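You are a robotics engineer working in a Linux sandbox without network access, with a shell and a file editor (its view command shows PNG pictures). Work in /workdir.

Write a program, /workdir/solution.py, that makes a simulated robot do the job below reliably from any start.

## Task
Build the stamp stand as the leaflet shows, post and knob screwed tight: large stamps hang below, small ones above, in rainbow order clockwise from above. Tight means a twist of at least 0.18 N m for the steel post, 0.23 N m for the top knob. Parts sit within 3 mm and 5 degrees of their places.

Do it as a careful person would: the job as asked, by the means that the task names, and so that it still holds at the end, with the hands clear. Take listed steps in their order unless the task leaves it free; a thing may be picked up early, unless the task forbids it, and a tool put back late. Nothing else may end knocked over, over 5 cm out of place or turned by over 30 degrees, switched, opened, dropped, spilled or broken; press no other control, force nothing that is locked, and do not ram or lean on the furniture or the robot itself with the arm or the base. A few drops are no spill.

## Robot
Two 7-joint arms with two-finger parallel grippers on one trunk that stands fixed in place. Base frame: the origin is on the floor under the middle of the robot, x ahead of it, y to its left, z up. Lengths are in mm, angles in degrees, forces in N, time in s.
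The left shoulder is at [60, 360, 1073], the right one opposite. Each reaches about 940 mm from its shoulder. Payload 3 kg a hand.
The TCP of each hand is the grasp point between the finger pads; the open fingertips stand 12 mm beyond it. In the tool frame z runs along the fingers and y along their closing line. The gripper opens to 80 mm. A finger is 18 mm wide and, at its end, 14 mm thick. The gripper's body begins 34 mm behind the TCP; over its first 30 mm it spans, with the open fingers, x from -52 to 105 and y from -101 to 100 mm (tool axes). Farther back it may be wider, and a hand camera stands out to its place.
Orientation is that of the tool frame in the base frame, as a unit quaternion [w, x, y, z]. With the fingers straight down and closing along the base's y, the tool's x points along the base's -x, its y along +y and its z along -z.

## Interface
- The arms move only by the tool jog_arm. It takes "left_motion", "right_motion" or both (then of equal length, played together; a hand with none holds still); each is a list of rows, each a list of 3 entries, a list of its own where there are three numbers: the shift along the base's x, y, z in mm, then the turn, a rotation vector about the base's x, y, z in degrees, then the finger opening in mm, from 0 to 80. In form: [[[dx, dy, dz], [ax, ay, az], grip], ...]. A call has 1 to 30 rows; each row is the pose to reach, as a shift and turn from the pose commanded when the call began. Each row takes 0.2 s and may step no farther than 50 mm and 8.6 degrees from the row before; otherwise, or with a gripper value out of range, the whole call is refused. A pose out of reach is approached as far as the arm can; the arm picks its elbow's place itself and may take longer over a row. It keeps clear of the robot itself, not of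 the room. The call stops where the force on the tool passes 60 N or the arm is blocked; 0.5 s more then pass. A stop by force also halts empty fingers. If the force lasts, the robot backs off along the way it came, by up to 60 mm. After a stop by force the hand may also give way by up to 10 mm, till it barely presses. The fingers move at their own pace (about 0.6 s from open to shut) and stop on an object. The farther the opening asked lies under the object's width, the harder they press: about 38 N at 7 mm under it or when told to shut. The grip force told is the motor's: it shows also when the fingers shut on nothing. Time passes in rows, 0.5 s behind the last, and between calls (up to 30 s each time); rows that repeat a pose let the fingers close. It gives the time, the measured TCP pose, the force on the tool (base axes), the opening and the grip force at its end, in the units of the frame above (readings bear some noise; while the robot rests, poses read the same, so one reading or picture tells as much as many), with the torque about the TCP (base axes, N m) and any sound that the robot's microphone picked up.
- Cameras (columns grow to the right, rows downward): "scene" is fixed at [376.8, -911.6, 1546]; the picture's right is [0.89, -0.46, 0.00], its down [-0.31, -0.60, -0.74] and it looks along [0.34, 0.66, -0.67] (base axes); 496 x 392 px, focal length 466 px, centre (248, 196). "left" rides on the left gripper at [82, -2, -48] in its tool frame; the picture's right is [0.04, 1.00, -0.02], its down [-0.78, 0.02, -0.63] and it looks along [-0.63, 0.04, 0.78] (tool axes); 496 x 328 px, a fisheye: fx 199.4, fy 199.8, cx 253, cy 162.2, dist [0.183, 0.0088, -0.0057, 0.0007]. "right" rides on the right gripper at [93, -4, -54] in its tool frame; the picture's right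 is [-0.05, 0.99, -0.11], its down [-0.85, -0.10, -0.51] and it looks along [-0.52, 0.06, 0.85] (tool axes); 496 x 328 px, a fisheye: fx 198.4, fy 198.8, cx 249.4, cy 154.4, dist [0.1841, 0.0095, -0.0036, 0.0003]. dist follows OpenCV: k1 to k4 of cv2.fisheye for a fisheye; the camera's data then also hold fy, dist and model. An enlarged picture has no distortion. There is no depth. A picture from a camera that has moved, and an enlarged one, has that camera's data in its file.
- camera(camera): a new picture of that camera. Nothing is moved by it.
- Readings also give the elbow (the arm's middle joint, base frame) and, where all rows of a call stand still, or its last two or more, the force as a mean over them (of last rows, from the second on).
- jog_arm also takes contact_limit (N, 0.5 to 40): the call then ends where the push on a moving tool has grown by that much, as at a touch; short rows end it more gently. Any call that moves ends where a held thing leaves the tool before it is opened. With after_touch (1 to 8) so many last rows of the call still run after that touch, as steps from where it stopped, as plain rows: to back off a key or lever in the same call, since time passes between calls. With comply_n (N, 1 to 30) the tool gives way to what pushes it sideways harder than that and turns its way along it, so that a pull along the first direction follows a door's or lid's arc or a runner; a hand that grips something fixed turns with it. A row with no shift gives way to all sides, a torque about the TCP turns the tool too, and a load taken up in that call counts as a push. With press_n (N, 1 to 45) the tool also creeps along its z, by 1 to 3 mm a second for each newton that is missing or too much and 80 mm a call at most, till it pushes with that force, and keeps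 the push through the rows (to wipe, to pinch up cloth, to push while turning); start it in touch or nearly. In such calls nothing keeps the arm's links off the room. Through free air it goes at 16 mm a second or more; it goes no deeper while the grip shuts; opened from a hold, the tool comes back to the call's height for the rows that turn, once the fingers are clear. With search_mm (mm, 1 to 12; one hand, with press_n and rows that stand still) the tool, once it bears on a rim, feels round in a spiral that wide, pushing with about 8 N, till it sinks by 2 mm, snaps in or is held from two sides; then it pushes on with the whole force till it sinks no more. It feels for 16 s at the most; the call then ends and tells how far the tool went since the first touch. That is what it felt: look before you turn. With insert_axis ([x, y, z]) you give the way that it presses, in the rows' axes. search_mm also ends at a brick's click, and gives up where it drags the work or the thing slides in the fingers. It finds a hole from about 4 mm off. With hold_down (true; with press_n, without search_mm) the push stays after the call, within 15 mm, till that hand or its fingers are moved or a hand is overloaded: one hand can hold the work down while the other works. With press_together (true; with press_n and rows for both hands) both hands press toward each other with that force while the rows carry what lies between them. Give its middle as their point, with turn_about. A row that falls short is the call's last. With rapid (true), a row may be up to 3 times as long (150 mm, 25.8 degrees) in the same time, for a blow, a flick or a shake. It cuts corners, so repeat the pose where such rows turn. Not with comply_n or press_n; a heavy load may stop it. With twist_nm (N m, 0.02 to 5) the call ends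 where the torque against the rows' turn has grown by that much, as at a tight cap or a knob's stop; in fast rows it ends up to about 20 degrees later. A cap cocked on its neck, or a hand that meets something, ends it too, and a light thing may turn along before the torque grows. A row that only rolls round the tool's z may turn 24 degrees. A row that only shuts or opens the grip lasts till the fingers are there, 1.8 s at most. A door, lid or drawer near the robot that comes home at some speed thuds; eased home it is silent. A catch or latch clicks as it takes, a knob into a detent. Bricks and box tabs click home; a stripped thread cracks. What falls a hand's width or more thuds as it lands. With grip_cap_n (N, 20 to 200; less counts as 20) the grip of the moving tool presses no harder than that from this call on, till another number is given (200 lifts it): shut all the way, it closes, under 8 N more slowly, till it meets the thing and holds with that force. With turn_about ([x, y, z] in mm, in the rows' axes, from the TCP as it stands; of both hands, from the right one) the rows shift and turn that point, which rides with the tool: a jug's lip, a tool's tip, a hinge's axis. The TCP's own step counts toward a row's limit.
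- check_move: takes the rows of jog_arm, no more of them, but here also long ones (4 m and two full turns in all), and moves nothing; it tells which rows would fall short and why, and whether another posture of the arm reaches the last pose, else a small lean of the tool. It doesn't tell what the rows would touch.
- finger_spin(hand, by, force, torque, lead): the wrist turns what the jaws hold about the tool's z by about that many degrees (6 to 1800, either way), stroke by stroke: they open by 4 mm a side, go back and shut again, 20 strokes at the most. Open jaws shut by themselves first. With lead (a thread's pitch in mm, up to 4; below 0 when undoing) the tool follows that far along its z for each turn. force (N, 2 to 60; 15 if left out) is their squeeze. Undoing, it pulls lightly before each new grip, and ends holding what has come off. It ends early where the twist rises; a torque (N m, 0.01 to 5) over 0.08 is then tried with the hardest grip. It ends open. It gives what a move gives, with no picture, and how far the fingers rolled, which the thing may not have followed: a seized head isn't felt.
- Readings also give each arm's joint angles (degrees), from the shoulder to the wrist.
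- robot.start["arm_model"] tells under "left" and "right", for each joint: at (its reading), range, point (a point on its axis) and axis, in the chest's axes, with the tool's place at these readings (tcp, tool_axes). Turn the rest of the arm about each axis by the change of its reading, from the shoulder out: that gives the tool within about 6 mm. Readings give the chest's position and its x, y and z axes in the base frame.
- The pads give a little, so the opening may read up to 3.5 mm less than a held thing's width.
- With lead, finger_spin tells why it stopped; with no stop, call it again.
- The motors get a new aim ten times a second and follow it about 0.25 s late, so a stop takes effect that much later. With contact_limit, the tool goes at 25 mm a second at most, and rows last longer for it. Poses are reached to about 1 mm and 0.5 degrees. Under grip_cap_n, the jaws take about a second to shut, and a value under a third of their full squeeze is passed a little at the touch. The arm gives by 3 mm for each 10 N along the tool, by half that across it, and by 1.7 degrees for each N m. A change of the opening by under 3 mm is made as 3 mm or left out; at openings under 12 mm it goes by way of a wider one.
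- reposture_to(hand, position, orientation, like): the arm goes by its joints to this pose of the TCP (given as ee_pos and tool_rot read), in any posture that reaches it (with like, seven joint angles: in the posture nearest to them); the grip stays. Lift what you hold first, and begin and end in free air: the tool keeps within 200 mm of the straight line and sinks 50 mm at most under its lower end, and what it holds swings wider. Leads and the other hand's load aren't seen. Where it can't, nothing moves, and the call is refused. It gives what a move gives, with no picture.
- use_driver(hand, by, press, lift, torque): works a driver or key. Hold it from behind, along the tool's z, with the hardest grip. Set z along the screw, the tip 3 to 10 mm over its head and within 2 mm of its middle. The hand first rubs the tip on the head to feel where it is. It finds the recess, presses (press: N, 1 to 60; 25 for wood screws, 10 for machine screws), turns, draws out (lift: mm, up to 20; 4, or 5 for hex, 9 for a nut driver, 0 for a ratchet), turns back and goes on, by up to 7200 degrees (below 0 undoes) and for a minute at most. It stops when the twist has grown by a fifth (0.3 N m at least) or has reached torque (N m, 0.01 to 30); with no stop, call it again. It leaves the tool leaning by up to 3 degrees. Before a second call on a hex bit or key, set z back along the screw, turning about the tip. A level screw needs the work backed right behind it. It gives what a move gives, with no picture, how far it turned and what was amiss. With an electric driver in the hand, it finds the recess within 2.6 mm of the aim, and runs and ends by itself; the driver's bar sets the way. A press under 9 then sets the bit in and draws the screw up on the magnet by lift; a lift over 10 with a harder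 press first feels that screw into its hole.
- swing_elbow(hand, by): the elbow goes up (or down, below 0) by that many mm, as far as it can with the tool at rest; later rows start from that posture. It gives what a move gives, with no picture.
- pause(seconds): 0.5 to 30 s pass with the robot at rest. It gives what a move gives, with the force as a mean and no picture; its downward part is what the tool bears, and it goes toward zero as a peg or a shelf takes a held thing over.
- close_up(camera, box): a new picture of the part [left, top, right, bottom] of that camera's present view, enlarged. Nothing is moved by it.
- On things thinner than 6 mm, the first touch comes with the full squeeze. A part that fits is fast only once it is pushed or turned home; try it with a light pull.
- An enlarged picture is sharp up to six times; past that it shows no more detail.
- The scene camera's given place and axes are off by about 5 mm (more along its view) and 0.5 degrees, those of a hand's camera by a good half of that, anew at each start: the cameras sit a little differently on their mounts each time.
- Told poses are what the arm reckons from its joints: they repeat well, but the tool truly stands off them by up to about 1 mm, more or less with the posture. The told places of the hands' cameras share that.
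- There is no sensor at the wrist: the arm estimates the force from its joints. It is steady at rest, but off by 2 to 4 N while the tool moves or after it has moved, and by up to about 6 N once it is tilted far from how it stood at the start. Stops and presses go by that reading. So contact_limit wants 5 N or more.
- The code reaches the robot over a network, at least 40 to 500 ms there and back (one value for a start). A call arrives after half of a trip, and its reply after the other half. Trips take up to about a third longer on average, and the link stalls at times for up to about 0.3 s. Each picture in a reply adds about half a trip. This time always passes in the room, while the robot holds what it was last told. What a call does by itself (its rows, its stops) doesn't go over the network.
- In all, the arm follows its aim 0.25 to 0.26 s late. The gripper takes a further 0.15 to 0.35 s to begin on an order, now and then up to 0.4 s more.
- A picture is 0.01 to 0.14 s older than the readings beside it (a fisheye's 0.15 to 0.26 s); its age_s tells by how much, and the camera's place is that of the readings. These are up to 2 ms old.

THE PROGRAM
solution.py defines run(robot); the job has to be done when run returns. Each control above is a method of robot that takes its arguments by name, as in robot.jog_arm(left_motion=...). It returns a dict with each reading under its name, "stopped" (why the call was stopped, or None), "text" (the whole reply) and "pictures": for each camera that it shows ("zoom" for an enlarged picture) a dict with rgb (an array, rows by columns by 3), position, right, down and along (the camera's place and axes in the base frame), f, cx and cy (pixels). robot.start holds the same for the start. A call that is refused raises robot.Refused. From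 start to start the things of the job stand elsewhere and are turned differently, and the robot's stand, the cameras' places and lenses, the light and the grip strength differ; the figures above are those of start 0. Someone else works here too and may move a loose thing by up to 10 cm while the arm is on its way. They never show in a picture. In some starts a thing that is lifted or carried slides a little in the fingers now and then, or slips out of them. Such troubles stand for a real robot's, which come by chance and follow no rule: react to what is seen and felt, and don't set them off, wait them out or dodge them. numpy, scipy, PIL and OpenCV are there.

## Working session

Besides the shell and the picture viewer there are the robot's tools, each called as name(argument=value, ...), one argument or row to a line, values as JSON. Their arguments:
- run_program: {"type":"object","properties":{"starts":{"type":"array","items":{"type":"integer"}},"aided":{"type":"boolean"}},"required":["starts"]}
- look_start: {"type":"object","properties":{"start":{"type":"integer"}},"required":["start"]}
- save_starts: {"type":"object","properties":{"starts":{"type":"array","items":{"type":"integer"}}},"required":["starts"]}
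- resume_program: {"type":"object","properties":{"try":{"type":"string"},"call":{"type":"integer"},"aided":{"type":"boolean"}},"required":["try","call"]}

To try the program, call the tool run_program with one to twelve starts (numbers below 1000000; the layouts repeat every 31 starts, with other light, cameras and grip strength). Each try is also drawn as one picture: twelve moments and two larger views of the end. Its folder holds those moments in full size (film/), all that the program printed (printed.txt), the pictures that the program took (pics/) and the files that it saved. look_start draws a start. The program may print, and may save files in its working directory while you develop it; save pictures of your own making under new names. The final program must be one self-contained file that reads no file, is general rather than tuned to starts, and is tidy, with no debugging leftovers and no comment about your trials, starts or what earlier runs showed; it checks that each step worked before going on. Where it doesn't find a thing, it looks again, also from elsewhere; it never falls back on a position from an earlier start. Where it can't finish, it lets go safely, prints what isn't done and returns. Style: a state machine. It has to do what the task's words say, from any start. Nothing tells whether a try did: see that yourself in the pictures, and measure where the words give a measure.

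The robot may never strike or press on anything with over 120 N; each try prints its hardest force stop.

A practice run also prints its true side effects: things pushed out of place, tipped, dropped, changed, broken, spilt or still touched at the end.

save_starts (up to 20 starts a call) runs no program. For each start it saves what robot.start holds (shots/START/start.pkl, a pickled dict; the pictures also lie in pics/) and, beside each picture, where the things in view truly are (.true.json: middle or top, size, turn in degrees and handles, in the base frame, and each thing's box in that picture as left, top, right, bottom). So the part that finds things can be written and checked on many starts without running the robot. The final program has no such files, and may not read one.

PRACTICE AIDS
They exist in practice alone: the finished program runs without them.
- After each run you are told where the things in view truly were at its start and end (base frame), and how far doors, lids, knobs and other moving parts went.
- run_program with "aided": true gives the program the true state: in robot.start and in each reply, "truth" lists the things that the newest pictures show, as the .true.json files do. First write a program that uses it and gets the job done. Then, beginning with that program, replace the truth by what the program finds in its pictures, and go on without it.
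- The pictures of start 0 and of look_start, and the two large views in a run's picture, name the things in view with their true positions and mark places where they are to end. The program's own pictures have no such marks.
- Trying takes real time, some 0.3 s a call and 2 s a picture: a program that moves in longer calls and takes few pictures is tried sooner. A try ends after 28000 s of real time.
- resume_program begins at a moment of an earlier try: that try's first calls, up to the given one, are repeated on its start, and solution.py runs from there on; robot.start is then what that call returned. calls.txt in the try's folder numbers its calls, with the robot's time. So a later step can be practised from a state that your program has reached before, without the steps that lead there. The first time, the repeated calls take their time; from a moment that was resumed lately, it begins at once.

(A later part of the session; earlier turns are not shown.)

```bash
cd /workdir/dev && cat b_vision.py
```

```text
# ---------------------------------------------------------------- pictures

RING = heading(np.arange(0.0, 360.0, 7.5))
WHITE = 160.0


def box_corners(low, high):
    return np.array(list(itertools.product(*zip(low, high))), float)


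def finger_boxes(gap):
    """The fingers as boxes in the tool frame."""
    for side in (-1, 1):
        for half_width, inner, outer, back, front in ((9, 0, 14.5, -8, 12), (10, 8, 21, -17, -8), (10.5, 12, 27, -34, -17)):
            ys = sorted((side * (gap / 2 + inner), side * (gap / 2 + outer)))
            yield (-half_width, ys[0], back), (half_width, ys[1], front)


def camera_pose(picture):
    axes = np.column_stack([picture["right"], picture["down"], picture["along"]])
    return pose(picture["position"], Rotation.from_matrix(axes).as_matrix())


def sample(image, pixels, nearest=False):
    """The image's values at pixel positions, which may have any shape."""
    flat = (pixels.reshape(-1, 2) - 0.5).astype(np.float32)
    grid = np.pad(flat, ((0, 512 - len(flat) % 512), (0, 0))).reshape(-1, 512, 2)
    values = cv2.remap(image, grid, None, cv2.INTER_NEAREST if nearest else cv2.INTER_LINEAR,
                       borderMode=cv2.BORDER_REPLICATE)
    return values.reshape((-1,) + image.shape[2:])[:len(flat)].reshape(pixels.shape[:-1] + image.shape[2:])


def white_of(picture):
    """The colour that a camera gives to the light surfaces in a picture."""
    pixels = cv2.blur(np.float32(picture["rgb"]), (5, 5))[::4, ::4].reshape(-1, 3)
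    low, high = np.percentile(pixels.min(1), [85, 97])
    return np.median(pixels[(pixels.min(1) >= low) & (pixels.min(1) <= high)], 0)


class View:
    """An enlarged picture from a hand camera. `mount` is the camera's pose in the tool frame."""

    def __init__(self, picture, tool, mount, gap, white):
        self.tool, self.mount, self.gap, self.leaflet = tool, mount, gap, None
        self.focal, self.middle = picture["f"], np.array([picture["cx"], picture["cy"]])
        self.rgb = cv2.GaussianBlur(np.float32(picture["rgb"]), (0, 0), 0.6) * np.float32(WHITE / white)
        self.size = np.array(self.rgb.shape[1::-1])
        hue, saturation, value = cv2.split(cv2.cvtColor(cv2.GaussianBlur(self.rgb, (0, 0), 0.7), cv2.COLOR_RGB2HSV))
        self.hue = wrap(hue - 130.0) + 130.0
        self.saturation = saturation * np.clip(value / 25 - 0.8, 0, 1)
        width = int(np.clip(self.focal / 9, 15, 90)) | 1
        ground = cv2.morphologyEx(cv2.medianBlur(value, 5), cv2.MORPH_CLOSE, np.ones((width, width)))
        grey = self.saturation < 0.3
        self.stuff = {
            "black": np.float32(grey & (value < 92)),
            "wood": np.float32((abs(self.hue - 34) < 18) & (self.saturation > 0.24) & (self.saturation < 0.66)),
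            "steel": np.float32(grey * np.clip(5 * abs(1 - value / (ground + 1)) - 0.4, 0, 1) * np.clip(value / 40 - 1, 0.2, 1)),
        }
        self.free = self.unhidden_pixels()

    @property
    def T(self):
        return self.tool @ self.mount

    def project(self, points, T=None):
        local = apply(inverse(self.T if T is None else T), points)
        return self.middle + self.focal * local[..., :2] / np.maximum(local[..., 2:], 1.0)

    def rays(self, pixels):
        flat = (pixels - self.middle) / self.focal
        return np.concatenate([flat, np.ones_like(flat[..., :1])], -1) @ self.T[:3, :3].T

    def on_level(self, pixels, z):
        """Where the pixels' rays meet the level z."""
        rays, eye = self.rays(pixels), self.T[:3, 3]
        return eye + rays * (z - eye[2]) / np.minimum(rays[..., 2:], -0.02)

    def pixels_per_mm(self, point):
        return self.focal / np.maximum(apply(inverse(self.T), point)[..., 2], 1.0)

    def shows(self, pixels, border=3):
        inside = ((pixels > border) & (pixels < self.size - border)).all(-1)
        return inside & (sample(self.free, pixels, nearest=True) > 0)

    def sees(self, points, border=3):
        """Whether the points are in the picture and hidden by neither the hand nor the leaflet."""
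        seen = self.shows(self.project(points), border)
        if self.leaflet is not None:
            board = inverse(self.leaflet @ pose(rotation=turn(Y * LEAFLET_LEAN)))
            eye, points = apply(board, self.T[:3, 3]), apply(board, points)
            crossing = eye + (points - eye) * -eye[0] / np.maximum(points[..., :1] - eye[0], 1e-6)
            seen &= (points[..., 0] < 0) | (abs(crossing[..., 1]) > LEAFLET_WIDTH / 2) | (crossing[..., 2] > LEAFLET_LENGTH)
        return seen

    def tint(self, pixels, hues):
        """How vividly the pixels show a colour from this range of hues."""
        hue = sample(self.hue, pixels, nearest=True)
        return sample(self.saturation, pixels) * ((hue > hues[0]) & (hue < hues[1]))

    def likeness(self, pixels, material, hues):
        """How much the pixels look like the material, from 0 to about 1."""
        return 1.5 * self.tint(pixels, hues) if material == "paint" else sample(self.stuff[material], pixels)

    def fill(self, mask, points, value):
        hull = cv2.convexHull(np.clip(self.project(points), -5000, 5000).astype(np.int32))
        cv2.fillConvexPoly(mask, hull, value)

    def unhidden_pixels(self):
        """The pixels that aren't taken up by the hand itself."""
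        mask = np.ones(self.rgb.shape[:2], np.uint8)
        for low, high in (*finger_boxes(self.gap), ((-22, -100, -50), (22, 100, -34))):
            self.fill(mask, apply(self.tool, box_corners(np.subtract(low, 1.2), np.add(high, 1.2))), 0)
        return mask


# ---------------------------------------------------------------- outlines

def ray_entry(eye, rays, radius, low, high):
    """How far along each ray a cylinder round the z axis begins; infinite for a miss."""
    a = np.maximum((rays[:, :2] ** 2).sum(1), 1e-12)
    b = rays[:, :2] @ eye[:2]
    square = b * b - a * (eye[:2] @ eye[:2] - radius ** 2)
    root = np.sqrt(np.maximum(square, 0))
    ends = (np.array([[low], [high]]) - eye[2]) / np.where(abs(rays[:, 2]) < 1e-9, 1e-9, rays[:, 2])
    entry, leave = np.maximum((-b - root) / a, ends.min(0)), np.minimum((-b + root) / a, ends.max(0))
    return np.where((square > 0) & (entry < leave) & (leave > 0), entry, np.inf)


def piece_outline(part, index, view):
    """Points in space along the outline of one piece, and its outward normals in the picture."""
    profile = SHAPES[part.kind][index][1]
    if "disc" in part.kind and index == 0:
        points, normals = disc_outline(profile[0][0])
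        eye = apply(inverse(part.T), view.T[:3, 3]) / part.scale
        averted = ((eye - points) * normals).sum(1) < 0
        points = apply(part.T, (points + np.outer(averted == (eye[2] > 0), Z * PLATE)) * part.scale)
        pixels = view.project(points)
        along = view.project(points + np.cross(normals, Z) @ part.T[:3, :3].T) - pixels
        outward = view.project(points + normals @ part.T[:3, :3].T) - pixels
    else:
        cloud = apply(part.T, np.concatenate([RING * r + Z * h for r, h in profile]) * part.scale)
        flat = view.project(cloud)
        hull = cv2.convexHull(flat.astype(np.float32), returnPoints=False)[:, 0]
        hull = np.append(hull, hull[0])
        sides = np.diff(flat[hull], axis=0)
        run = np.append(0, np.cumsum(norm(sides)))
        count = int(np.clip(run[-1] / 4, 12, 20 + 1.5 * max(r for r, _ in profile) + profile[-1][1] - profile[0][1]))
        marks = (np.arange(count) + 0.5) * run[-1] / count
        points = np.column_stack([np.interp(marks, run, cloud[hull, k]) for k in range(3)])
        along = sides[np.clip(np.searchsorted(run, marks) - 1, 0, len(sides) - 1)]
        outward = view.project(points) - flat.mean(0)
    normals = unit(along[:, ::-1] * [1, -1])
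    return points, normals * np.sign((normals * outward).sum(1))[:, None]


class Outline:
    """The visible outline of a part in one view, as points that ride with the part."""

    def __init__(self, part, view, others=()):
        self.part, self.view = part, view
        pieces = [piece_outline(part, index, view) for index in range(len(SHAPES[part.kind]))]
        points, normals = (np.concatenate(columns) for columns in zip(*pieces))
        owner = np.repeat(np.arange(len(pieces)), [len(p) for p, _ in pieces])
        material = np.array([m for m, _ in SHAPES[part.kind]])[owner]
        pixels = view.project(points)
        depth = view.focal / view.pixels_per_mm(points)
        rays, eye = view.rays(pixels + normals), view.T[:3, 3]

        def unhidden(other):
            local_eye, local_rays, free = apply(inverse(other.T), eye), rays @ other.T[:3, :3], True
            for index, (stuff, *size) in enumerate(other.cylinders()):
                entry = ray_entry(local_eye, local_rays, *size)
                alike = (material == stuff) & (stuff != "paint" or other.colour == part.colour)
                hidden = (entry < depth) | (np.isfinite(entry) & alike)
                free = free & (~hidden | ((owner == index) & (other is part)))
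            return free

        own = unhidden(part)
        keep = own & view.sees(points) & (depth > 20)
        for other in others:
            if str(other) != str(part) and keep.any() and overlap_in_view(part, other, eye):
                keep &= unhidden(other)
        self.share = keep.sum() / max(own.sum(), 1)
        self.local = apply(inverse(part.T), points[keep]) / part.scale
        self.normals, self.material, self.owner = normals[keep], material[keep], owner[keep]
        self.edges, self.found = pixels[keep], np.zeros(keep.sum(), bool)

    def points(self):
        return apply(self.part.T, self.local * self.part.scale)

    def strength(self, pixels):
        """How much each pixel (last axes: outline point, xy) looks like the edge expected there."""
        view, normals = self.view, self.normals
        sideways = normals[:, ::-1] * [1, -1]
        inner, outer = (sum(sample(view.rgb, pixels + side * normals + k * sideways) for k in (-1.2, 0, 1.2)) / 3
                        for side in (-0.9, 0.9))
        step = norm(outer - inner)
        black, paint = self.material == "black", self.material == "paint"
        step[..., black] = ((outer - inner).sum(-1) / np.sqrt(3) * (inner.mean(-1) < 115))[..., black]
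        if paint.any():
            within, beyond = (view.tint(pixels + side * normals, self.part.hues) for side in (-2.5, 2.5))
            step[..., paint] *= ((within > 0.27) & (within > beyond + 0.12))[..., paint]
        return np.maximum(step, 0)

    def find_edges(self, reach):
        """Looks for the picture's edge within `reach` mm of each outline point."""
        if not len(self.local):
            return
        reach = np.clip(reach * self.view.pixels_per_mm(self.part.centre), 2.0, 30.0)
        offsets = np.arange(-np.ceil(reach) - 0.5, np.ceil(reach) + 0.6, 0.5)
        pixels = self.view.project(self.points())
        strength = self.strength(pixels + offsets[:, None, None] * self.normals)
        before, here, after = strength[:-2], strength[1:-1], strength[2:]
        peaks = (here >= before) & (here > after) & (here > 7)
        rating = peaks * np.sqrt(here) * np.exp(-0.5 * (offsets[1:-1, None] / reach) ** 2)
        best = rating.argmax(0), np.arange(len(pixels))
        bend = np.minimum(before[best] - 2 * here[best] + after[best], -1e-6)
        offset = offsets[1:-1][best[0]] + np.clip(0.25 * (before[best] - after[best]) / bend, -0.25, 0.25)
        self.edges, self.found = pixels + offset[:, None] * self.normals, peaks[best]

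    def misses(self, points=None, camera=None):
        """The distances, in pixels, from the outline to the edges that were found."""
        pixels = self.view.project(self.points() if points is None else points, camera)
        return ((pixels - self.edges) * self.normals).sum(1)[self.found]

    def hits(self):
        """For each outline point, whether the picture has its edge right there."""
        hits = self.found.copy()
        hits[self.found] = abs(self.misses()) < max(1.0, 0.6 * self.view.pixels_per_mm(self.part.centre))
        return hits

    def in_the_dark(self):
        """For each outline point, whether it is black or rubber against a dark ground, where no edge need show."""
        beyond = sample(self.view.rgb, self.view.project(self.points()) + 3 * self.normals)
        return ((self.material == "black") | (self.material == "wood") & (self.local[:, 2] < 2)) & (beyond.mean(-1) < 75)


def borne_out(outlines):
    """The share of the outlines that the pictures confirm."""
    hits, dark = (np.concatenate(column) for column in zip(*((o.hits(), o.in_the_dark()) for o in outlines)))
    return float(hits.sum() / (len(hits) - 0.7 * (dark & ~hits).sum()))


def overlap_in_view(a, b, eye):
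    spread = sum(np.degrees(np.arcsin(min(1.0, np.hypot(p.radius, p.height / 2) / norm(p.centre - eye)))) for p in (a, b))
    return angle_between(a.centre - eye, b.centre - eye) < spread


def robust_step(misses, spreads, tolerance, so_far):
    """The change of parameters that best removes the misses; `spreads` weigh against large changes."""
    base = misses(np.zeros(len(spreads)))
    slopes = np.column_stack([(misses(0.01 * e) - base) / 0.01 for e in np.eye(len(spreads))])
    prior, change = np.diag(1 / np.square(spreads)), np.zeros(len(spreads))
    for width in (3 * tolerance, 2 * tolerance, tolerance, tolerance, tolerance):
        weighted = slopes.T / (1 + ((base + slopes @ change) / width) ** 2) ** 2
        change = -np.linalg.solve(weighted @ slopes + prior, weighted @ base + prior @ so_far)
    return change


def slide(direction):
    return np.r_[direction, 0, 0, 0, 0]


def pivot(axis):
    return np.r_[0, 0, 0, axis, 0]


GROW = np.r_[0, 0, 0, 0, 0, 0, 0.01]
ON_DESK = (slide(X), slide(Y))


def fit(parts, views, freedoms=ON_DESK, others=(), reach=4.0):
    """Moves the parts, as one body and in the given ways, onto their edges in the views.

    Returns the share of the visible outline that the pictures bear out, or 0 if little is visible.
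    """
    freedoms, total = np.array(freedoms), np.zeros(len(freedoms))
    for span in [r for r in (reach, reach * 0.7, reach * 0.45, reach * 0.25) if r > 1.2] + [1.2, 0.8]:
        outlines = [Outline(part, view, (*parts, *others)) for part in parts for view in views]
        outlines = [o for o in outlines if len(o.local) > 5]
        if sum(o.share for o in outlines) < 0.2:
            parts[0].score = 0.0
            return 0.0
        for outline in outlines:
            outline.find_edges(span)
        if not len(freedoms):
            break
        centre, base = parts[0].centre, parts[0].origin

        def moved(points, change):
            step = change @ freedoms
            return (base + (points - base) * (1 + step[6]) - centre) @ turn(step[3:6]).T + centre + step[:3]

        tolerance = max(0.6, 0.3 * span * np.mean([o.view.pixels_per_mm(centre) for o in outlines]))
        change = robust_step(lambda c: np.concatenate([o.misses(moved(o.points(), c)) for o in outlines]),
                             np.full(len(freedoms), 5.0), tolerance, total)
        total += change
        step = change @ freedoms
        for part in parts:
            part.T = pose(moved(part.origin, change), turn(step[3:6]) @ part.T[:3, :3])
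            part.scale *= 1 + step[6]
    parts[0].score = borne_out(outlines)
    return parts[0].score


def fit_mount(part, views, others):
    """Fits a camera's place on its hand, together with the part that all the views show."""
    freedoms = np.array([slide(X), slide(Y), slide(Z), pivot(Z) * ("disc" in part.kind), GROW])
    spreads, total = np.r_[[10.0] * 5, [3.0] * 3, [0.3] * 3], np.zeros(11)
    for span in (9.0, 7.0, 5.0, 3.0, 2.0, 1.2, 0.8, 0.8):
        outlines = [Outline(part, view, others) for view in views]
        for outline in outlines:
            outline.find_edges(span)

        def changed(change):
            step = change[:5] @ freedoms
            return (turned(shifted(part.T, step[:3]), step[3:6]), part.scale * (1 + step[6]),
                    turned(shifted(views[0].mount, change[5:8]), change[8:]))

        def misses(change):
            T, scale, mount = changed(change)
            return np.concatenate([o.misses(apply(T, o.local * scale), o.view.tool @ mount) for o in outlines])

        change = robust_step(misses, spreads, max(0.8, 0.6 * span), total)
        total += change
        part.T, part.scale, mount = changed(change)
        for view in views:
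            view.mount = mount
    return borne_out(outlines)
```

```bash
cd /workdir/dev && cat c_find.py
```

```text
# ---------------------------------------------------------------- finding things

WORK_AREA = ((240.0, 1060.0), (-900.0, 700.0))
LEAFLET_COLUMNS, LEAFLET_ROWS = (-132.0, 0.0, 132.0), (36.0, 64.0, 118.0, 208.0)
OTHER_SIZE = {"large stamp": "small stamp", "small stamp": "large stamp"}
GOOD_FIT, SURE_FIT = 0.5, 0.6


def work_grid(step, z):
    x, y = np.meshgrid(*(np.arange(low, high, step) for low, high in WORK_AREA), indexing="ij")
    return np.stack([x, y, np.full_like(x, z)], -1)


def find_desk_height(views):
    """The level at which neighbouring views agree best on what is dark."""
    def discord(z):
        grid, differing, shared = work_grid(6.0, z), 0.0, 1.0
        seen = [(view.shows(pixels), sample(view.stuff["black"], pixels)) for view in views for pixels in [view.project(grid)]]
        for (shown_a, a), (shown_b, b) in zip(seen, seen[1:]):
            differing += abs(a - b)[shown_a & shown_b].sum()
            shared += (shown_a & shown_b).sum()
        return differing / shared

    eye = min(view.T[2, 3] for view in views)
    rough = min(np.arange(eye - 560, eye - 240, 10.0), key=discord)
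    return min(rough + np.arange(-8.0, 9.0, 2.0), key=discord)


def find_leaflet(views, foot):
    """The pose of the leaflet's lower edge (x away from the reader), by its grid of pictures."""
    back, side, yaw = (a.ravel() for a in np.meshgrid(np.arange(60.0, 300, 6), np.arange(-240.0, 241, 10), np.arange(-27.0, 28, 3)))
    away, left = heading(yaw), heading(yaw + 90)
    edge = foot.origin + back[:, None] * away + side[:, None] * left
    slope = away * np.sin(np.radians(LEAFLET_LEAN)) + Z * np.cos(np.radians(LEAFLET_LEAN))
    total, count = np.zeros(len(yaw)), np.full(len(yaw), 6.0)
    for view in views:
        light = cv2.GaussianBlur(view.rgb.min(2), (0, 0), 2.5)
        for column, row in itertools.product(LEAFLET_COLUMNS, LEAFLET_ROWS):
            pixels = view.project(edge + slope * row + left * (column + np.array([0, -52, 52]))[:, None, None])
            ink, *paper = sample(light, pixels)
            shown = view.shows(pixels).all(0)
            total += shown * np.clip(np.minimum(*paper) - ink, -20, 70)
            count += shown
    rating = total / count
    if rating.max() < 20:
        return None
    weights = np.maximum(rating - 0.93 * rating.max(), 0)
    return pose(np.average(edge, 0, weights), turn(Z * np.average(yaw, 0, weights)))


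def resting_poses(part, fallen):
    """The ways in which the part can rest on a level z = 0, with its key piece over the origin."""
    if not fallen:
        tilts = [np.eye(3)]
    elif part.kind in PLATES:
        tilts = []
    else:
        (_, foot_radius, _, foot_top), *_ = cylinders = part.cylinders()
        _, key_radius, key_low, key_top = cylinders[KEY_PIECE[part.kind]]
        slant = np.degrees(np.arctan2(foot_radius - key_radius, key_top - foot_top)) if part.colour else 0.0
        tilts = [turn(Z * yaw) @ turn(Y * (90 + slant)) for yaw in range(0, 360, 12)]
        tilts += [turn(Y * 180)] * (part.kind == "knob")
    _, _, low, high = part.cylinders()[KEY_PIECE[part.kind]]
    poses = []
    for R in tilts:
        key = R[:, 2] * (low + high) / 2
        poses.append(pose([-key[0], -key[1], -part.at(pose(rotation=R)).lowest], R))
    return poses


def likeness_at(part, shifts, views):
    """For each shift of the part, how well the views show its materials there and not around it."""
    total, count = np.zeros(len(shifts)), np.full(len(shifts), 0.3)
    spokes = heading(np.arange(0.0, 360.0, 17.2 if part.kind in PLATES else 36.0))[:, None]
    rings = ((0.85 if part.kind in PLATES else 0.62, 0), (1.08, 5))
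    pieces = [piece for piece in part.cylinders() if piece[1] > 0.3 * part.radius and piece[0] != "light"]
    for view in views:
        rating, shown = 0.0, view.sees(part.centre + shifts, 8)
        for material, radius, low, high in pieces:
            middle = part.origin + part.axis * (low + high) / 2 + shifts[shown]
            ray = unit(middle - view.T[:3, 3])
            side = unit(np.cross(ray, part.axis))
            cosine = abs(ray @ part.axis)[:, None]
            length = (high - low) / 2 * np.sqrt(1 - np.minimum(cosine, 1) ** 2) + radius * cosine
            inside, outside = (
                view.likeness(view.project(middle + spokes[..., :1] * side * (radius * share + more)
                                           + spokes[..., 1:2] * np.cross(ray, side) * (length * share + more)),
                              material, part.hues).mean(0) for share, more in rings)
            rating = rating + (inside - outside) / len(pieces)
        total[shown] += rating
        count += shown
    return total / count


def candidates(part, views, level, fallen=False, others=(), most=7):
    """Likely poses of a part that rests on the given level, the likeliest first."""
    material, radius, low, high = part.cylinders()[KEY_PIECE[part.kind]]
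    rated, shifts = [], {}
    for T in resting_poses(part, fallen):
        height = round(T[2, 3] + T[2, 2] * (low + high) / 2)
        if height not in shifts:
            grid = work_grid(3.0 + radius / 20, level).reshape(-1, 3)
            keys = grid + Z * height
            votes = sum(view.sees(keys) * (view.likeness(view.project(keys), material, part.hues) - 0.25) for view in views)
            grid = grid[votes > 0]
            for other in others:
                grid = grid[other.distance(grid + Z * height) > 0.5 * min(radius, 12.0)]
            shifts[height] = grid
        if len(shifts[height]):
            rating = likeness_at(part.at(T), shifts[height], views)
            rated += [(rating[k], shifts[height][k], T) for k in np.argsort(-rating)[:600] if rating[k] > 0.12]
    best = []
    for rating, shift, T in sorted(rated, key=lambda entry: -entry[0]):
        if len(best) < most and all(norm(shift - other) > 1.2 * radius for other, _ in best):
            best.append((shift, shifted(T, shift)))
    return [part.at(T) for _, T in best]


def turn_to_slots(disc, views):
    """Turns a disc to where its slots show in the views."""
    angles = np.arange(-30.0, 30.0, 1.5)
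    spokes = heading(angles[:, None, None] + np.arange(0, 360, 60)[:, None]) * (disc.radius - np.array([[5], [11], [17]]))
    points = apply(disc.T, spokes + Z * PLATE / 2)
    light = sum((view.shows(pixels) * (1 - sample(view.stuff["black"], pixels))).sum((1, 2))
                for view in views for pixels in [view.project(points)])
    disc.T = turned(disc.T, disc.axis * angles[ndimage.gaussian_filter1d(light, 2, mode="wrap").argmax()])


def desk_freedoms(part):
    return ON_DESK if part.upright and "disc" not in part.kind else (*ON_DESK, pivot(Z))


def settle(part, views, others, reach=6.0):
    """Fits a part that rests on the desk to the views and tells whether it is really there."""
    others = [other for other in others if str(other) != str(part)]
    if "disc" in part.kind:
        turn_to_slots(part, views)
    fit([part], views, desk_freedoms(part), others, reach)
    if part.kind in OTHER_SIZE and part.score >= GOOD_FIT:
        twin = part.at(part.T)
        twin.kind = OTHER_SIZE[part.kind]
        if fit([twin], views, desk_freedoms(part), others, 2.0) > part.score + 0.02:
            part.score = 0.0
    return part.score >= GOOD_FIT


def find(part, views, desk, others, fallen=False):
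    """Looks for the part all over the desk. Returns its likeness at the best place, if there is one."""
    levels = [desk + POST_BLOCK * part.scale] * (part.kind == "post" and not fallen) + [desk]
    best = None
    for guess in (guess for level in levels for guess in candidates(part, views, level, fallen, others)):
        if settle(guess, views, others) and (best is None or guess.score > best.score):
            best = guess
            if best.score > 0.85 and part.kind != "post":
                break
    return best


def rough_fit(part, view):
    """The part fitted to one view with its size left free, which needs no calibrated camera."""
    trial = part.at(part.T)
    for reach in (18.0, 10.0, 4.0):
        if "disc" in part.kind:
            turn_to_slots(trial, [view])
        fit([trial], [view], (*desk_freedoms(trial), GROW), reach=reach)
    return trial


def first_sight(kind, scale, views, desk, others):
    """Finds the foot or a disc before the cameras are calibrated."""
    sightings = []
    for guess in candidates(Part(kind, pose(), scale), views, desk, others=others, most=5):
        trials = [rough_fit(guess, view) for view in views if Outline(guess, view).share > 0.6]
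        trials = sorted((trial for trial in trials if abs(trial.scale / scale - 1) < 0.13), key=lambda trial: -trial.score)
        if trials and trials[0].score > GOOD_FIT:
            sightings.append((np.mean([trial.score for trial in trials[:2]]), trials[0]))
    return max(sightings, key=lambda entry: entry[0])[1] if sightings else None


def hue_of(stamp, views, others):
    pixels = [(view, view.project(stamp.point(61.0) + RING * 5)) for view in views if Outline(stamp, view, others).share > 0.2]
    hues = [hue for view, at in pixels for hue in sample(view.hue, at, nearest=True)[view.tint(at, stamp.hues) > 0.3]]
    return np.median(hues) if hues else stamp.hue


def tell_colours_apart(stamps, views):
    """Gives the stamps of each size their colours in the order of their hues."""
    for kind in OTHER_SIZE:
        tier = sorted((stamp for stamp in stamps if stamp.kind == kind), key=lambda stamp: RAINBOW.index(stamp.colour))
        seen = sorted(((hue_of(stamp, views, stamps), stamp.T) for stamp in tier), key=lambda entry: entry[0])
        for stamp, (hue, T) in zip(tier, seen):
            stamp.hue, stamp.T = hue, T


def measure_hold(part, hold, view, others):
    """The pose of a held part in the tool frame, which may have slid or swung since it was gripped."""
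    closing = view.tool[:3, 1]
    across = unit(np.cross(closing, Z))
    spin = [pivot((view.tool @ hold)[:3, 2])] * ("disc" in part.kind)
    best, to_beat = hold, GOOD_FIT
    guesses = [(0, 0, 0.04, 2.5, 0.06)] + [(drop, swung, 0.08, 4.0, 0.03) for drop in (0, 6, 12, 18, 24) for swung in (0, 15, -15)]
    for drop, swung, play, reach, lead in guesses:
        trial = part.at(shifted(turned(view.tool @ hold, closing * swung, view.tool[:3, 3]), -drop * Z))
        if spin:
            turn_to_slots(trial, [view])
        if fit([trial], [view], [slide(Z), slide(closing), play * slide(across), pivot(closing), *spin], others, reach) > to_beat:
            best, to_beat = inverse(view.tool) @ trial.T, trial.score + lead
        if trial.score > 0.85:
            break
    return best
```

```bash
cd /workdir/dev && cat d_arm.py e_scene.py
```

```text
# ---------------------------------------------------------------- the arms

DOWN = np.diag([-1.0, 1.0, -1.0])
WRIST_BACK, WRIST_ASIDE = 207.0, 88.0
LEAST_STRETCH, EASY_STRETCH, MOST_STRETCH = 260.0, 695.0, 714.0
ROLL_RANGE = {"left": (-185.0, 95.0), "right": (-95.0, 185.0)}
USUAL_POSTURE = (-38.0, 0.0, 145.0, 0.0, 72.0)
ROW_MM, ROW_DEGREES, MOST_ROWS, FULL_OPENING = 42.0, 8.0, 30, 80.0
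WIDE_BOX = (95.0, 0.0, 405.0, 260.0)


class Trouble(Exception):
    """A move or a check didn't go as planned."""


class NoWay(Trouble):
    """A move wasn't made, since there is no clear way within reach."""


def tool_axes(yaw, tilt=0.0):
    """Fingers down, the camera looking toward `yaw`, the fingertips tilted that way by `tilt`."""
    return turn(Z * yaw) @ turn(-Y * tilt) @ DOWN


def eased(rows, ramp=3):
    """Shares of a way, row by row, that take about `rows` rows at full speed and begin and end gently."""
    if rows <= 0:
        return np.ones(1)
    for count in itertools.count(1):
        k = np.arange(1, count + 1)
        speeds = np.minimum(np.minimum(k, k[::-1]) / ramp, 1)
        if speeds.sum() >= rows:
            return np.cumsum(speeds) / speeds.sum()


class Arm:
    """One arm with its gripper and its camera."""

    def __init__(self, robot, hand, readings):
        self.robot, self.hand, self.readings = robot, hand, readings
        self.side = 1 if hand == "left" else -1
        self.shoulder = np.array(readings["chest position"]) + [60.0, 360.0 * self.side, 0.0]
        self.lens = robot.start["pictures"][hand]
        self.mount = inverse(self.T) @ camera_pose(self.lens)
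        self.white = None
        self.opening, self.lost_hold = self.gap, False

    @property
    def T(self):
        w, *vector = self.readings[f"{self.hand}_tool_rot"]
        return pose(self.readings[f"{self.hand}_ee_pos"], Rotation.from_quat([*vector, w]).as_matrix())

    @property
    def gap(self):
        return self.readings[f"{self.hand}_finger_gap"]

    @property
    def twisted(self):
        return abs(self.readings[f"{self.hand}_joint angles"][2]) > 70

    def azimuth(self, point):
        return bearing(point - self.shoulder)

    def attitude(self, T):
        """The tool's lean (a rotation vector) and its yaw, counted the way that the wrist can roll."""
        return swing(-Z, T[:3, 2]), self.azimuth(T[:3, 3]) + self.roll(T)

    def roll(self, T):
        """How far the tool's yaw is from the direction in which the arm reaches out."""
        middle = sum(ROLL_RANGE[self.hand]) / 2
        yaw = np.degrees(np.arctan2(-T[1, 0] - T[0, 1], T[1, 1] - T[0, 0]))
        return middle + wrap(yaw - self.azimuth(T[:3, 3]) - middle)

    def stretch(self, T):
        """The distance from the shoulder to the wrist."""
        flange = T[:3, 3] - WRIST_BACK * T[:3, 2] - self.shoulder
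        along = flange @ T[:3, 2]
        return np.hypot(along, norm(flange - along * T[:3, 2]) - WRIST_ASIDE)

    def reaches(self, T, leeway=0.0):
        low, high = ROLL_RANGE[self.hand]
        return low - leeway <= self.roll(T) <= high + leeway and LEAST_STRETCH - leeway < self.stretch(T) < MOST_STRETCH + leeway / 4

    def way(self, start, end, step=ROW_MM, ramp=3):
        """The poses, row by row, of a straight move."""
        (lean, yaw), (end_lean, end_yaw) = self.attitude(start), self.attitude(end)
        shift = end[:3, 3] - start[:3, 3]
        turning = abs(end_yaw - yaw) + 0.6 * norm(end_lean - lean)
        shares = eased(max(norm(shift) / step, max(turning, 1.2 * norm(end_lean - lean)) / ROW_DEGREES), ramp)
        return [pose(start[:3, 3] + k * shift, turn(lean + k * (end_lean - lean)) @ tool_axes(yaw + k * (end_yaw - yaw)))
                for k in shares]

    def rows(self, start, poses):
        """The poses as rows of a jog. Turns past half a circle go on the way that they began."""
        rows, vector = [], np.zeros(3)
        for T in poses:
            short = turn_vector(T[:3, :3] @ start[:3, :3].T)
            long = short - 360 * unit(short)
            vector = long if norm(long - vector) < norm(short - vector) else short
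            rows.append([(T[:3, 3] - start[:3, 3]).tolist(), vector.tolist(), float(min(self.opening, FULL_OPENING))])
        return rows

    def call(self, control, **arguments):
        reply = getattr(self.robot, control)(**arguments)
        self.readings.update(reply)
        return reply

    def play(self, poses, **options):
        """Runs through the poses, one to a row. Returns why the move was stopped, if it was."""
        for first in range(0, len(poses), MOST_ROWS):
            rows = self.rows(poses[first - 1] if first else self.T, poses[first:first + MOST_ROWS])
            reply = self.call("jog_arm", **{f"{self.hand}_motion": rows}, **options)
            if reply["stopped"]:
                self.lost_hold |= "left the tool" in reply["stopped"]
                return reply["stopped"]
        return None

    def through(self, stations, step=ROW_MM, ramp=2):
        stations = (self.T, *stations)
        return [T for a, b in zip(stations, stations[1:]) for T in self.way(a, b, step, ramp)]

    def can_go(self, *stations):
        """Whether the robot itself finds the way through the stations within reach."""
        poses = self.through(stations)
        poses = poses[::-int(np.ceil(len(poses) / MOST_ROWS))][::-1]
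        return "every row is in reach" in self.robot.check_move(**{f"{self.hand}_motion": self.rows(self.T, poses)})["text"]

    def move(self, *stations, step=ROW_MM):
        """Goes through the stations in straight lines, through free air."""
        stopped = self.play(self.through(stations, step))
        if not stopped and not self.is_at(stations[-1]) and self.is_at(stations[-1], 12.0):
            stopped = self.play(self.through(stations[-1:], step))
        if stopped or not self.is_at(stations[-1]):
            raise Trouble(f"the {self.hand} arm didn't arrive ({stopped or 'out of reach'})")

    def creep(self, *stations, step=5.0, limit=10.0):
        """Goes slowly through the stations. Returns whether it was stopped by a touch on the way."""
        stopped = self.play(self.through(stations, step, ramp=1), contact_limit=limit)
        if self.lost_hold:
            raise Trouble(f"the {self.hand} hand lost its hold")
        return bool(stopped)

    def is_at(self, T, tolerance=4.0):
        return norm(self.T[:3, 3] - T[:3, 3]) < tolerance and norm(turn_vector(self.T[:3, :3] @ T[:3, :3].T)) < tolerance

    def unwind(self):
        """Brings the arm back into its usual posture, with the fingers down. It needs free air all round."""
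        position = self.T[:3, 3]
        orientation = np.roll(Rotation.from_matrix(tool_axes(0.0)).as_quat(), 1)
        with contextlib.suppress(self.robot.Refused):
            self.call("reposture_to", hand=self.hand, position=position.tolist(), orientation=orientation.tolist(),
                      like=[float(self.azimuth(position)), *USUAL_POSTURE, float(self.azimuth(position))])

    def grip(self, opening):
        self.opening = opening
        self.play([self.T])
        self.lost_hold = False

    def picture(self, box=WIDE_BOX):
        return self.robot.close_up(camera=self.hand, box=[float(edge) for edge in box])["pictures"]["zoom"]

    def box_around(self, point, radius):
        """The part of the fisheye picture that shows a ball of this radius."""
        centre = apply(inverse(self.T @ self.mount), point)
        across = unit(np.cross(Y, centre))
        rim = centre + radius * np.array([across, -across, np.cross(unit(centre), across), np.cross(across, unit(centre))])
        angle = np.radians(angle_between(rim, Z))[:, None]
        spread = angle * (1 + sum(k * angle ** (2 * n + 2) for n, k in enumerate(self.lens["dist"])))
        pixels = [self.lens["cx"], self.lens["cy"]] + self.lens["f"] * spread * unit(rim[:, :2])
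        size = np.array(self.lens["rgb"].shape[1::-1])
        return np.r_[np.clip(pixels.min(0), 0, size - 60), np.clip(pixels.max(0), 60, size)]

    def look(self, point=None, radius=None):
        """An enlarged view of the ball round a point, or a wide view."""
        self.call("pause", seconds=0.5)
        picture = self.picture() if point is None else self.picture(self.box_around(point, radius))
        if self.white is None:
            self.white = white_of(picture)
        return View(picture, self.T, self.mount, self.gap, self.white)


# ---------------------------------------------------------------- the scene

STEPS = ("large disc", "post", "large stamp", "small disc", "knob", "small stamp")
CARRIER = {
    "large disc": ("foot", SHOULDER), "post": ("large disc", HUB_TOP), "large stamp": ("large disc", PLATE - HEAD_UNDER),
    "small disc": ("post", SHOULDER), "knob": ("small disc", HUB_TOP), "small stamp": ("small disc", PLATE - HEAD_UNDER),
}
STUD_OF = {"large disc": "foot", "post": "foot", "small disc": "post", "knob": "post"}
MONITOR_BEHIND = 215.0


def step_of(part):
    return STEPS.index(part.kind)


@functools.lru_cache(maxsize=None)
def surface_points(kind):
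    points = []
    for _, radius, low, high in Part(kind, pose(), 1.0).cylinders():
        for z in np.linspace(low, high, int((high - low) / 16) + 2):
            for r in np.arange(radius, 3.0, -12.0) if z == high else [radius]:
                points.append(heading(np.linspace(0, 360, 6 + int(0.55 * r), endpoint=False)) * r + Z * z)
    return np.concatenate(points)


def sheet_points(corner, across, up, step):
    a, b = np.meshgrid(*(np.linspace(0, 1, int(norm(side) / step) + 2) for side in (across, up)))
    return corner + np.outer(a, across) + np.outer(b, up)


def move_together(parts, motion):
    for part in parts:
        part.T = motion @ part.T


class Scene:
    """What is known of the desk: the stand so far, the loose parts and those yet to be found."""

    def __init__(self, desk, foot, discs, leaflet):
        self.desk, self.leaflet = desk, leaflet
        self.stand, self.loose = [foot], list(discs)
        self.missing = [Part(kind, foot.T, foot.scale, colour) for kind in OTHER_SIZE for colour in RAINBOW]
        self.missing += [Part(kind, foot.T, foot.scale) for kind in ("post", "knob")]
        self.stand_known = True
        self.area, self.block = None, None
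        width, slope = (LEAFLET_WIDTH + 8) * Y, turn(Y * LEAFLET_LEAN) @ Z * LEAFLET_LENGTH
        self.fixed = apply(leaflet, np.concatenate([
            sheet_points(-width / 2 - 5 * X, width, slope, 12.0),
            sheet_points(-width / 2 + 5 * Z, width, X * slope[0], 25.0),
            sheet_points(MONITOR_BEHIND * X - 420 * Y, 760 * Y, 430 * Z, 22.0)]))

    @property
    def foot(self):
        return self.stand[0]

    @property
    def lead(self):
        """The part by which the stand is measured: its uppermost disc, or the bare foot."""
        return self.mounted("small disc") or self.mounted("large disc") or self.foot

    @property
    def known(self):
        return self.stand + self.loose

    def mounted(self, kind):
        return next((part for part in self.stand if part.kind == kind), None)

    def put(self, part, group=None):
        """Files the part under the stand, the loose or the missing parts; under none while it is held."""
        for parts in (self.stand, self.loose, self.missing):
            if part in parts and part.kind != "foot":
                parts.remove(part)
        if group is not None and part.kind != "foot":
            group.append(part)

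    def set_measures(self, desk, scale):
        for part in self.known + self.missing:
            part.T, part.scale = pose([*part.origin[:2], desk], part.T[:3, :3]), scale
        self.desk = desk

    def mark_out(self):
        """Notes the area that the kit lies in, which is sure to be desk, and the post's block."""
        points = np.concatenate([part.origin + RING * part.radius for part in self.known])
        self.area = cv2.convexHull(np.float32(points[:, :2]))
        post = next((part for part in self.loose if part.kind == "post"), None)
        if post is not None:
            self.block = post.origin.copy()
            self.fixed = np.concatenate([self.fixed, post.origin + np.outer([0, 8, 16, 24], Z)])

    def obstacles(self, without=()):
        parts = [part for part in self.known if part not in without]
        return np.concatenate([self.fixed] + [apply(part.T, surface_points(part.kind) * part.scale) for part in parts])

    def obstacles_near(self, part, origin, on_stand):
        """What is in the way of the part at this place. On the stand, its own seat isn't."""
        points = self.obstacles([part])
        far = norm((points - origin)[:, :2])
        if on_stand:
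            far[far < np.where(self.mounted(CARRIER[part.kind][0]).distance(points) < 1, 45, 20)] = np.inf
        return points[far < 420]

    def cleared(self, until=None):
        """The scene without its loose parts, and with the stand built up to the turn of the part `until`."""
        future = copy.copy(self)
        future.stand, future.loose = list(self.stand), []
        for part in sorted(self.loose, key=step_of) if until else ():
            if step_of(part) < step_of(until) + bool(until.colour):
                future.stand += [part.at(turned(future.place_of(part), Z * angle, self.foot.origin)) for angle in (0, 30)]
        return future

    def place_of(self, part):
        """The pose in which the part belongs on the stand. A stamp's x axis points out of its slot."""
        kind, height = CARRIER[part.kind]
        carrier = self.mounted(kind)
        if not part.colour:
            yaw = (self.mounted("large disc") or part).yaw
            return pose([*self.mounted(STUD_OF[part.kind]).origin[:2], carrier.point(height)[2]], turn(Z * yaw))
        yaw = carrier.yaw - 60 * RAINBOW.index(part.colour)
        return pose(carrier.point(height) + heading(yaw) * (carrier.radius - SEAT_DEPTH * part.scale), turn(Z * yaw))

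    def off_place(self, part):
        """How far the part is shifted from its place, and how far its slots are turned from the lower disc's."""
        place = self.place_of(part)
        return part.origin - place[:3, 3], wrap(part.yaw - bearing(place[:3, 0]), 60) * (part.kind == "small disc")

    def sits_well(self, part, most_shift=1.8, most_angle=2.0):
        shift, angle = self.off_place(part)
        return abs(angle) < most_angle and (not part.colour or norm(shift) < most_shift)

    def find_on_stand(self, part, view):
        """Measures a disc on its stud or a stamp in its slot. False if it isn't there."""
        place, others = self.place_of(part), self.known
        for out in (0, 6, 12, 18) if part.colour else (0,):
            trial = part.at(pose(place[:3, 3] + out * place[:3, 0], turn(Z * part.yaw)))
            if not part.colour:
                turn_to_slots(trial, [view])
            fit([trial], [view], desk_freedoms(trial) + (slide(Z),) * (not part.colour), others)
            if trial.score >= GOOD_FIT and abs(trial.origin[2] - place[2, 3]) < 3.5:
                yaw = bearing(place[:3, 0]) + wrap(trial.yaw - bearing(place[:3, 0]), 60)
                part.T = pose(trial.origin, turn(Z * yaw))
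                if not part.colour:
                    move_together(set(self.stand) - {part}, pose((part.origin - place[:3, 3]) * [1, 1, 0]))
                return True
        return False

    def is_desk(self, spot, radius):
        return cv2.pointPolygonTest(self.area, tuple(spot[:2]), True) > radius - 25

    def free_spots(self, part, room):
        """Places on the desk with this much room all round."""
        spots = work_grid(12.0, self.desk).reshape(-1, 3)
        spots = spots[[self.is_desk(spot, part.radius) for spot in spots]]
        points = self.obstacles([part])
        gaps = cKDTree(points[points[:, 2] < self.desk + 130, :2]).query(spots[:, :2])[0]
        if self.block is not None:
            gaps = np.minimum(gaps, norm(spots - self.block) - 65)
        return spots[gaps > room], gaps[gaps > room]

    def observe(self, view, held=()):
        """Brings the scene up to date with a view."""
        view.leaflet = self.leaflet
        if all(part.kind != "foot" for part in held):
            self.follow_stand(view, held)
        for part in list(self.loose):
            others = [*self.known, *held]
            if view.pixels_per_mm(part.centre) > 0.75 and Outline(part, view, others).share > (0.35 if part.kind in PLATES else 0.6):
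                trial = part.at(part.T)
                part.score = fit([trial], [view], desk_freedoms(part), others, reach=4.0)
                if part.score >= GOOD_FIT:
                    part.T = trial.T
                elif part.score < 0.35:
                    self.put(part, self.missing)
        self.look_for_missing([view], held)

    def look_for_missing(self, views, held=()):
        for view in views:
            view.leaflet = self.leaflet
        for part in list(self.missing):
            may_be_mounted = self.stand_known and part.kind not in SCREWED and self.mounted(CARRIER[part.kind][0])
            if may_be_mounted and self.find_on_stand(part, views[-1]):
                self.put(part, self.stand)
        for fallen in (False, True):
            for sought in list(self.missing):
                found = find(sought, views, self.desk, [*self.known, *held], fallen)
                if found is not None and (found.score >= SURE_FIT or len(views) > 1 and not fallen):
                    part = self.identify(found, views) if sought.colour else sought
                    part.T, part.score = found.T, found.score
                    self.put(part, self.loose)

    def identify(self, stamp, views):
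        """Which of the missing stamps this one is, by its hue and by where they were last seen."""
        hue = hue_of(stamp, views, self.known)
        return min((part for part in self.missing if (part.kind, part.hues) == (stamp.kind, stamp.hues)),
                   key=lambda part: abs(part.hue - hue) - 30 * (norm(part.origin - stamp.origin) < 10))

    def follow_stand(self, view, held):
        """Measures the stand, and looks for it if it isn't where it was."""
        if self.stand_known:
            shown = [part for part in self.stand[::-1] if part.kind in PLATES and view.pixels_per_mm(part.centre) > 0.75
                     and unit(view.T[:3, 3] - part.origin)[2] > 0.28 and Outline(part, view, [*self.known, *held]).share > 0.3]
            self.stand_known = not shown or any(self.fit_stand(part, part.T, view, held) for part in shown)
        if not self.stand_known:
            lead = self.lead
            guesses = [lead] + candidates(lead, [view], lead.origin[2], others=self.loose, most=3)
            guesses += candidates(self.foot, [view], self.desk, others=self.loose, most=3)
            places = (self.likeliest_turn(lead, np.r_[guess.origin[:2], lead.origin[2]], view) for guess in guesses)
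            self.stand_known = any(self.fit_stand(lead, T, view, held, 12.0) for T in places)

    def fit_stand(self, plate, T, view, held, reach=5.0):
        """Fits one of the stand's plates, beginning at the pose T. Only the uppermost one makes fine corrections."""
        T = shifted(T, Z * (self.desk - self.foot.origin[2]))
        others = [*(part.at(T @ inverse(plate.T) @ part.T) for part in self.stand), *self.loose, *held]
        trial, freedoms = plate.at(T), (*desk_freedoms(plate), 0.15 * slide(Z))
        if fit([trial], [view], freedoms, others, reach) < 0.85 and "disc" in plate.kind:
            second = trial.at(trial.T)
            turn_to_slots(second, [view])
            if fit([second], [view], freedoms, others) > trial.score + 0.03:
                trial = second
        if trial.score >= SURE_FIT and (plate is self.lead or norm(trial.origin - plate.origin) > 4):
            move_together(self.stand, trial.T @ inverse(plate.T))
        return trial.score >= SURE_FIT

    def follow_lower_tier(self, view):
        """Measures how the large disc and its stamps are turned against the small disc."""
        tier = [part for part in self.stand if part.kind.startswith("large")]
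        trials = [[part.at(turned(part.T, Z * angle, tier[0].origin)) for part in tier] for angle in (0, 7, 14)]
        best = max(trials, key=lambda trial: fit(trial, [view], desk_freedoms(tier[0]), self.known))
        if best[0].score >= SURE_FIT:
            move_together(tier, best[0].T @ inverse(tier[0].T))

    def likeliest_turn(self, lead, origin, view):
        """The pose of the stand's leading part at this place, turned by its slots and the stamps' colours."""
        trial = lead.at(pose(origin, lead.T[:3, :3]))
        if "disc" in lead.kind:
            turn_to_slots(trial, [view])

        def colours_seen(T):
            heads = [(part.hues, apply(T @ inverse(lead.T), part.point(HEAD_TOP - 5) + RING * 7)) for part in self.stand if part.colour]
            return sum((view.sees(head) & (view.tint(view.project(head), hues) > 0.45)).mean() for hues, head in heads)

        step = max(range(-2, 4), key=lambda step: colours_seen(turned(trial.T, Z * 60 * step)) - 0.15 * np.sqrt(abs(step)))
        return turned(trial.T, Z * 60 * step)
```

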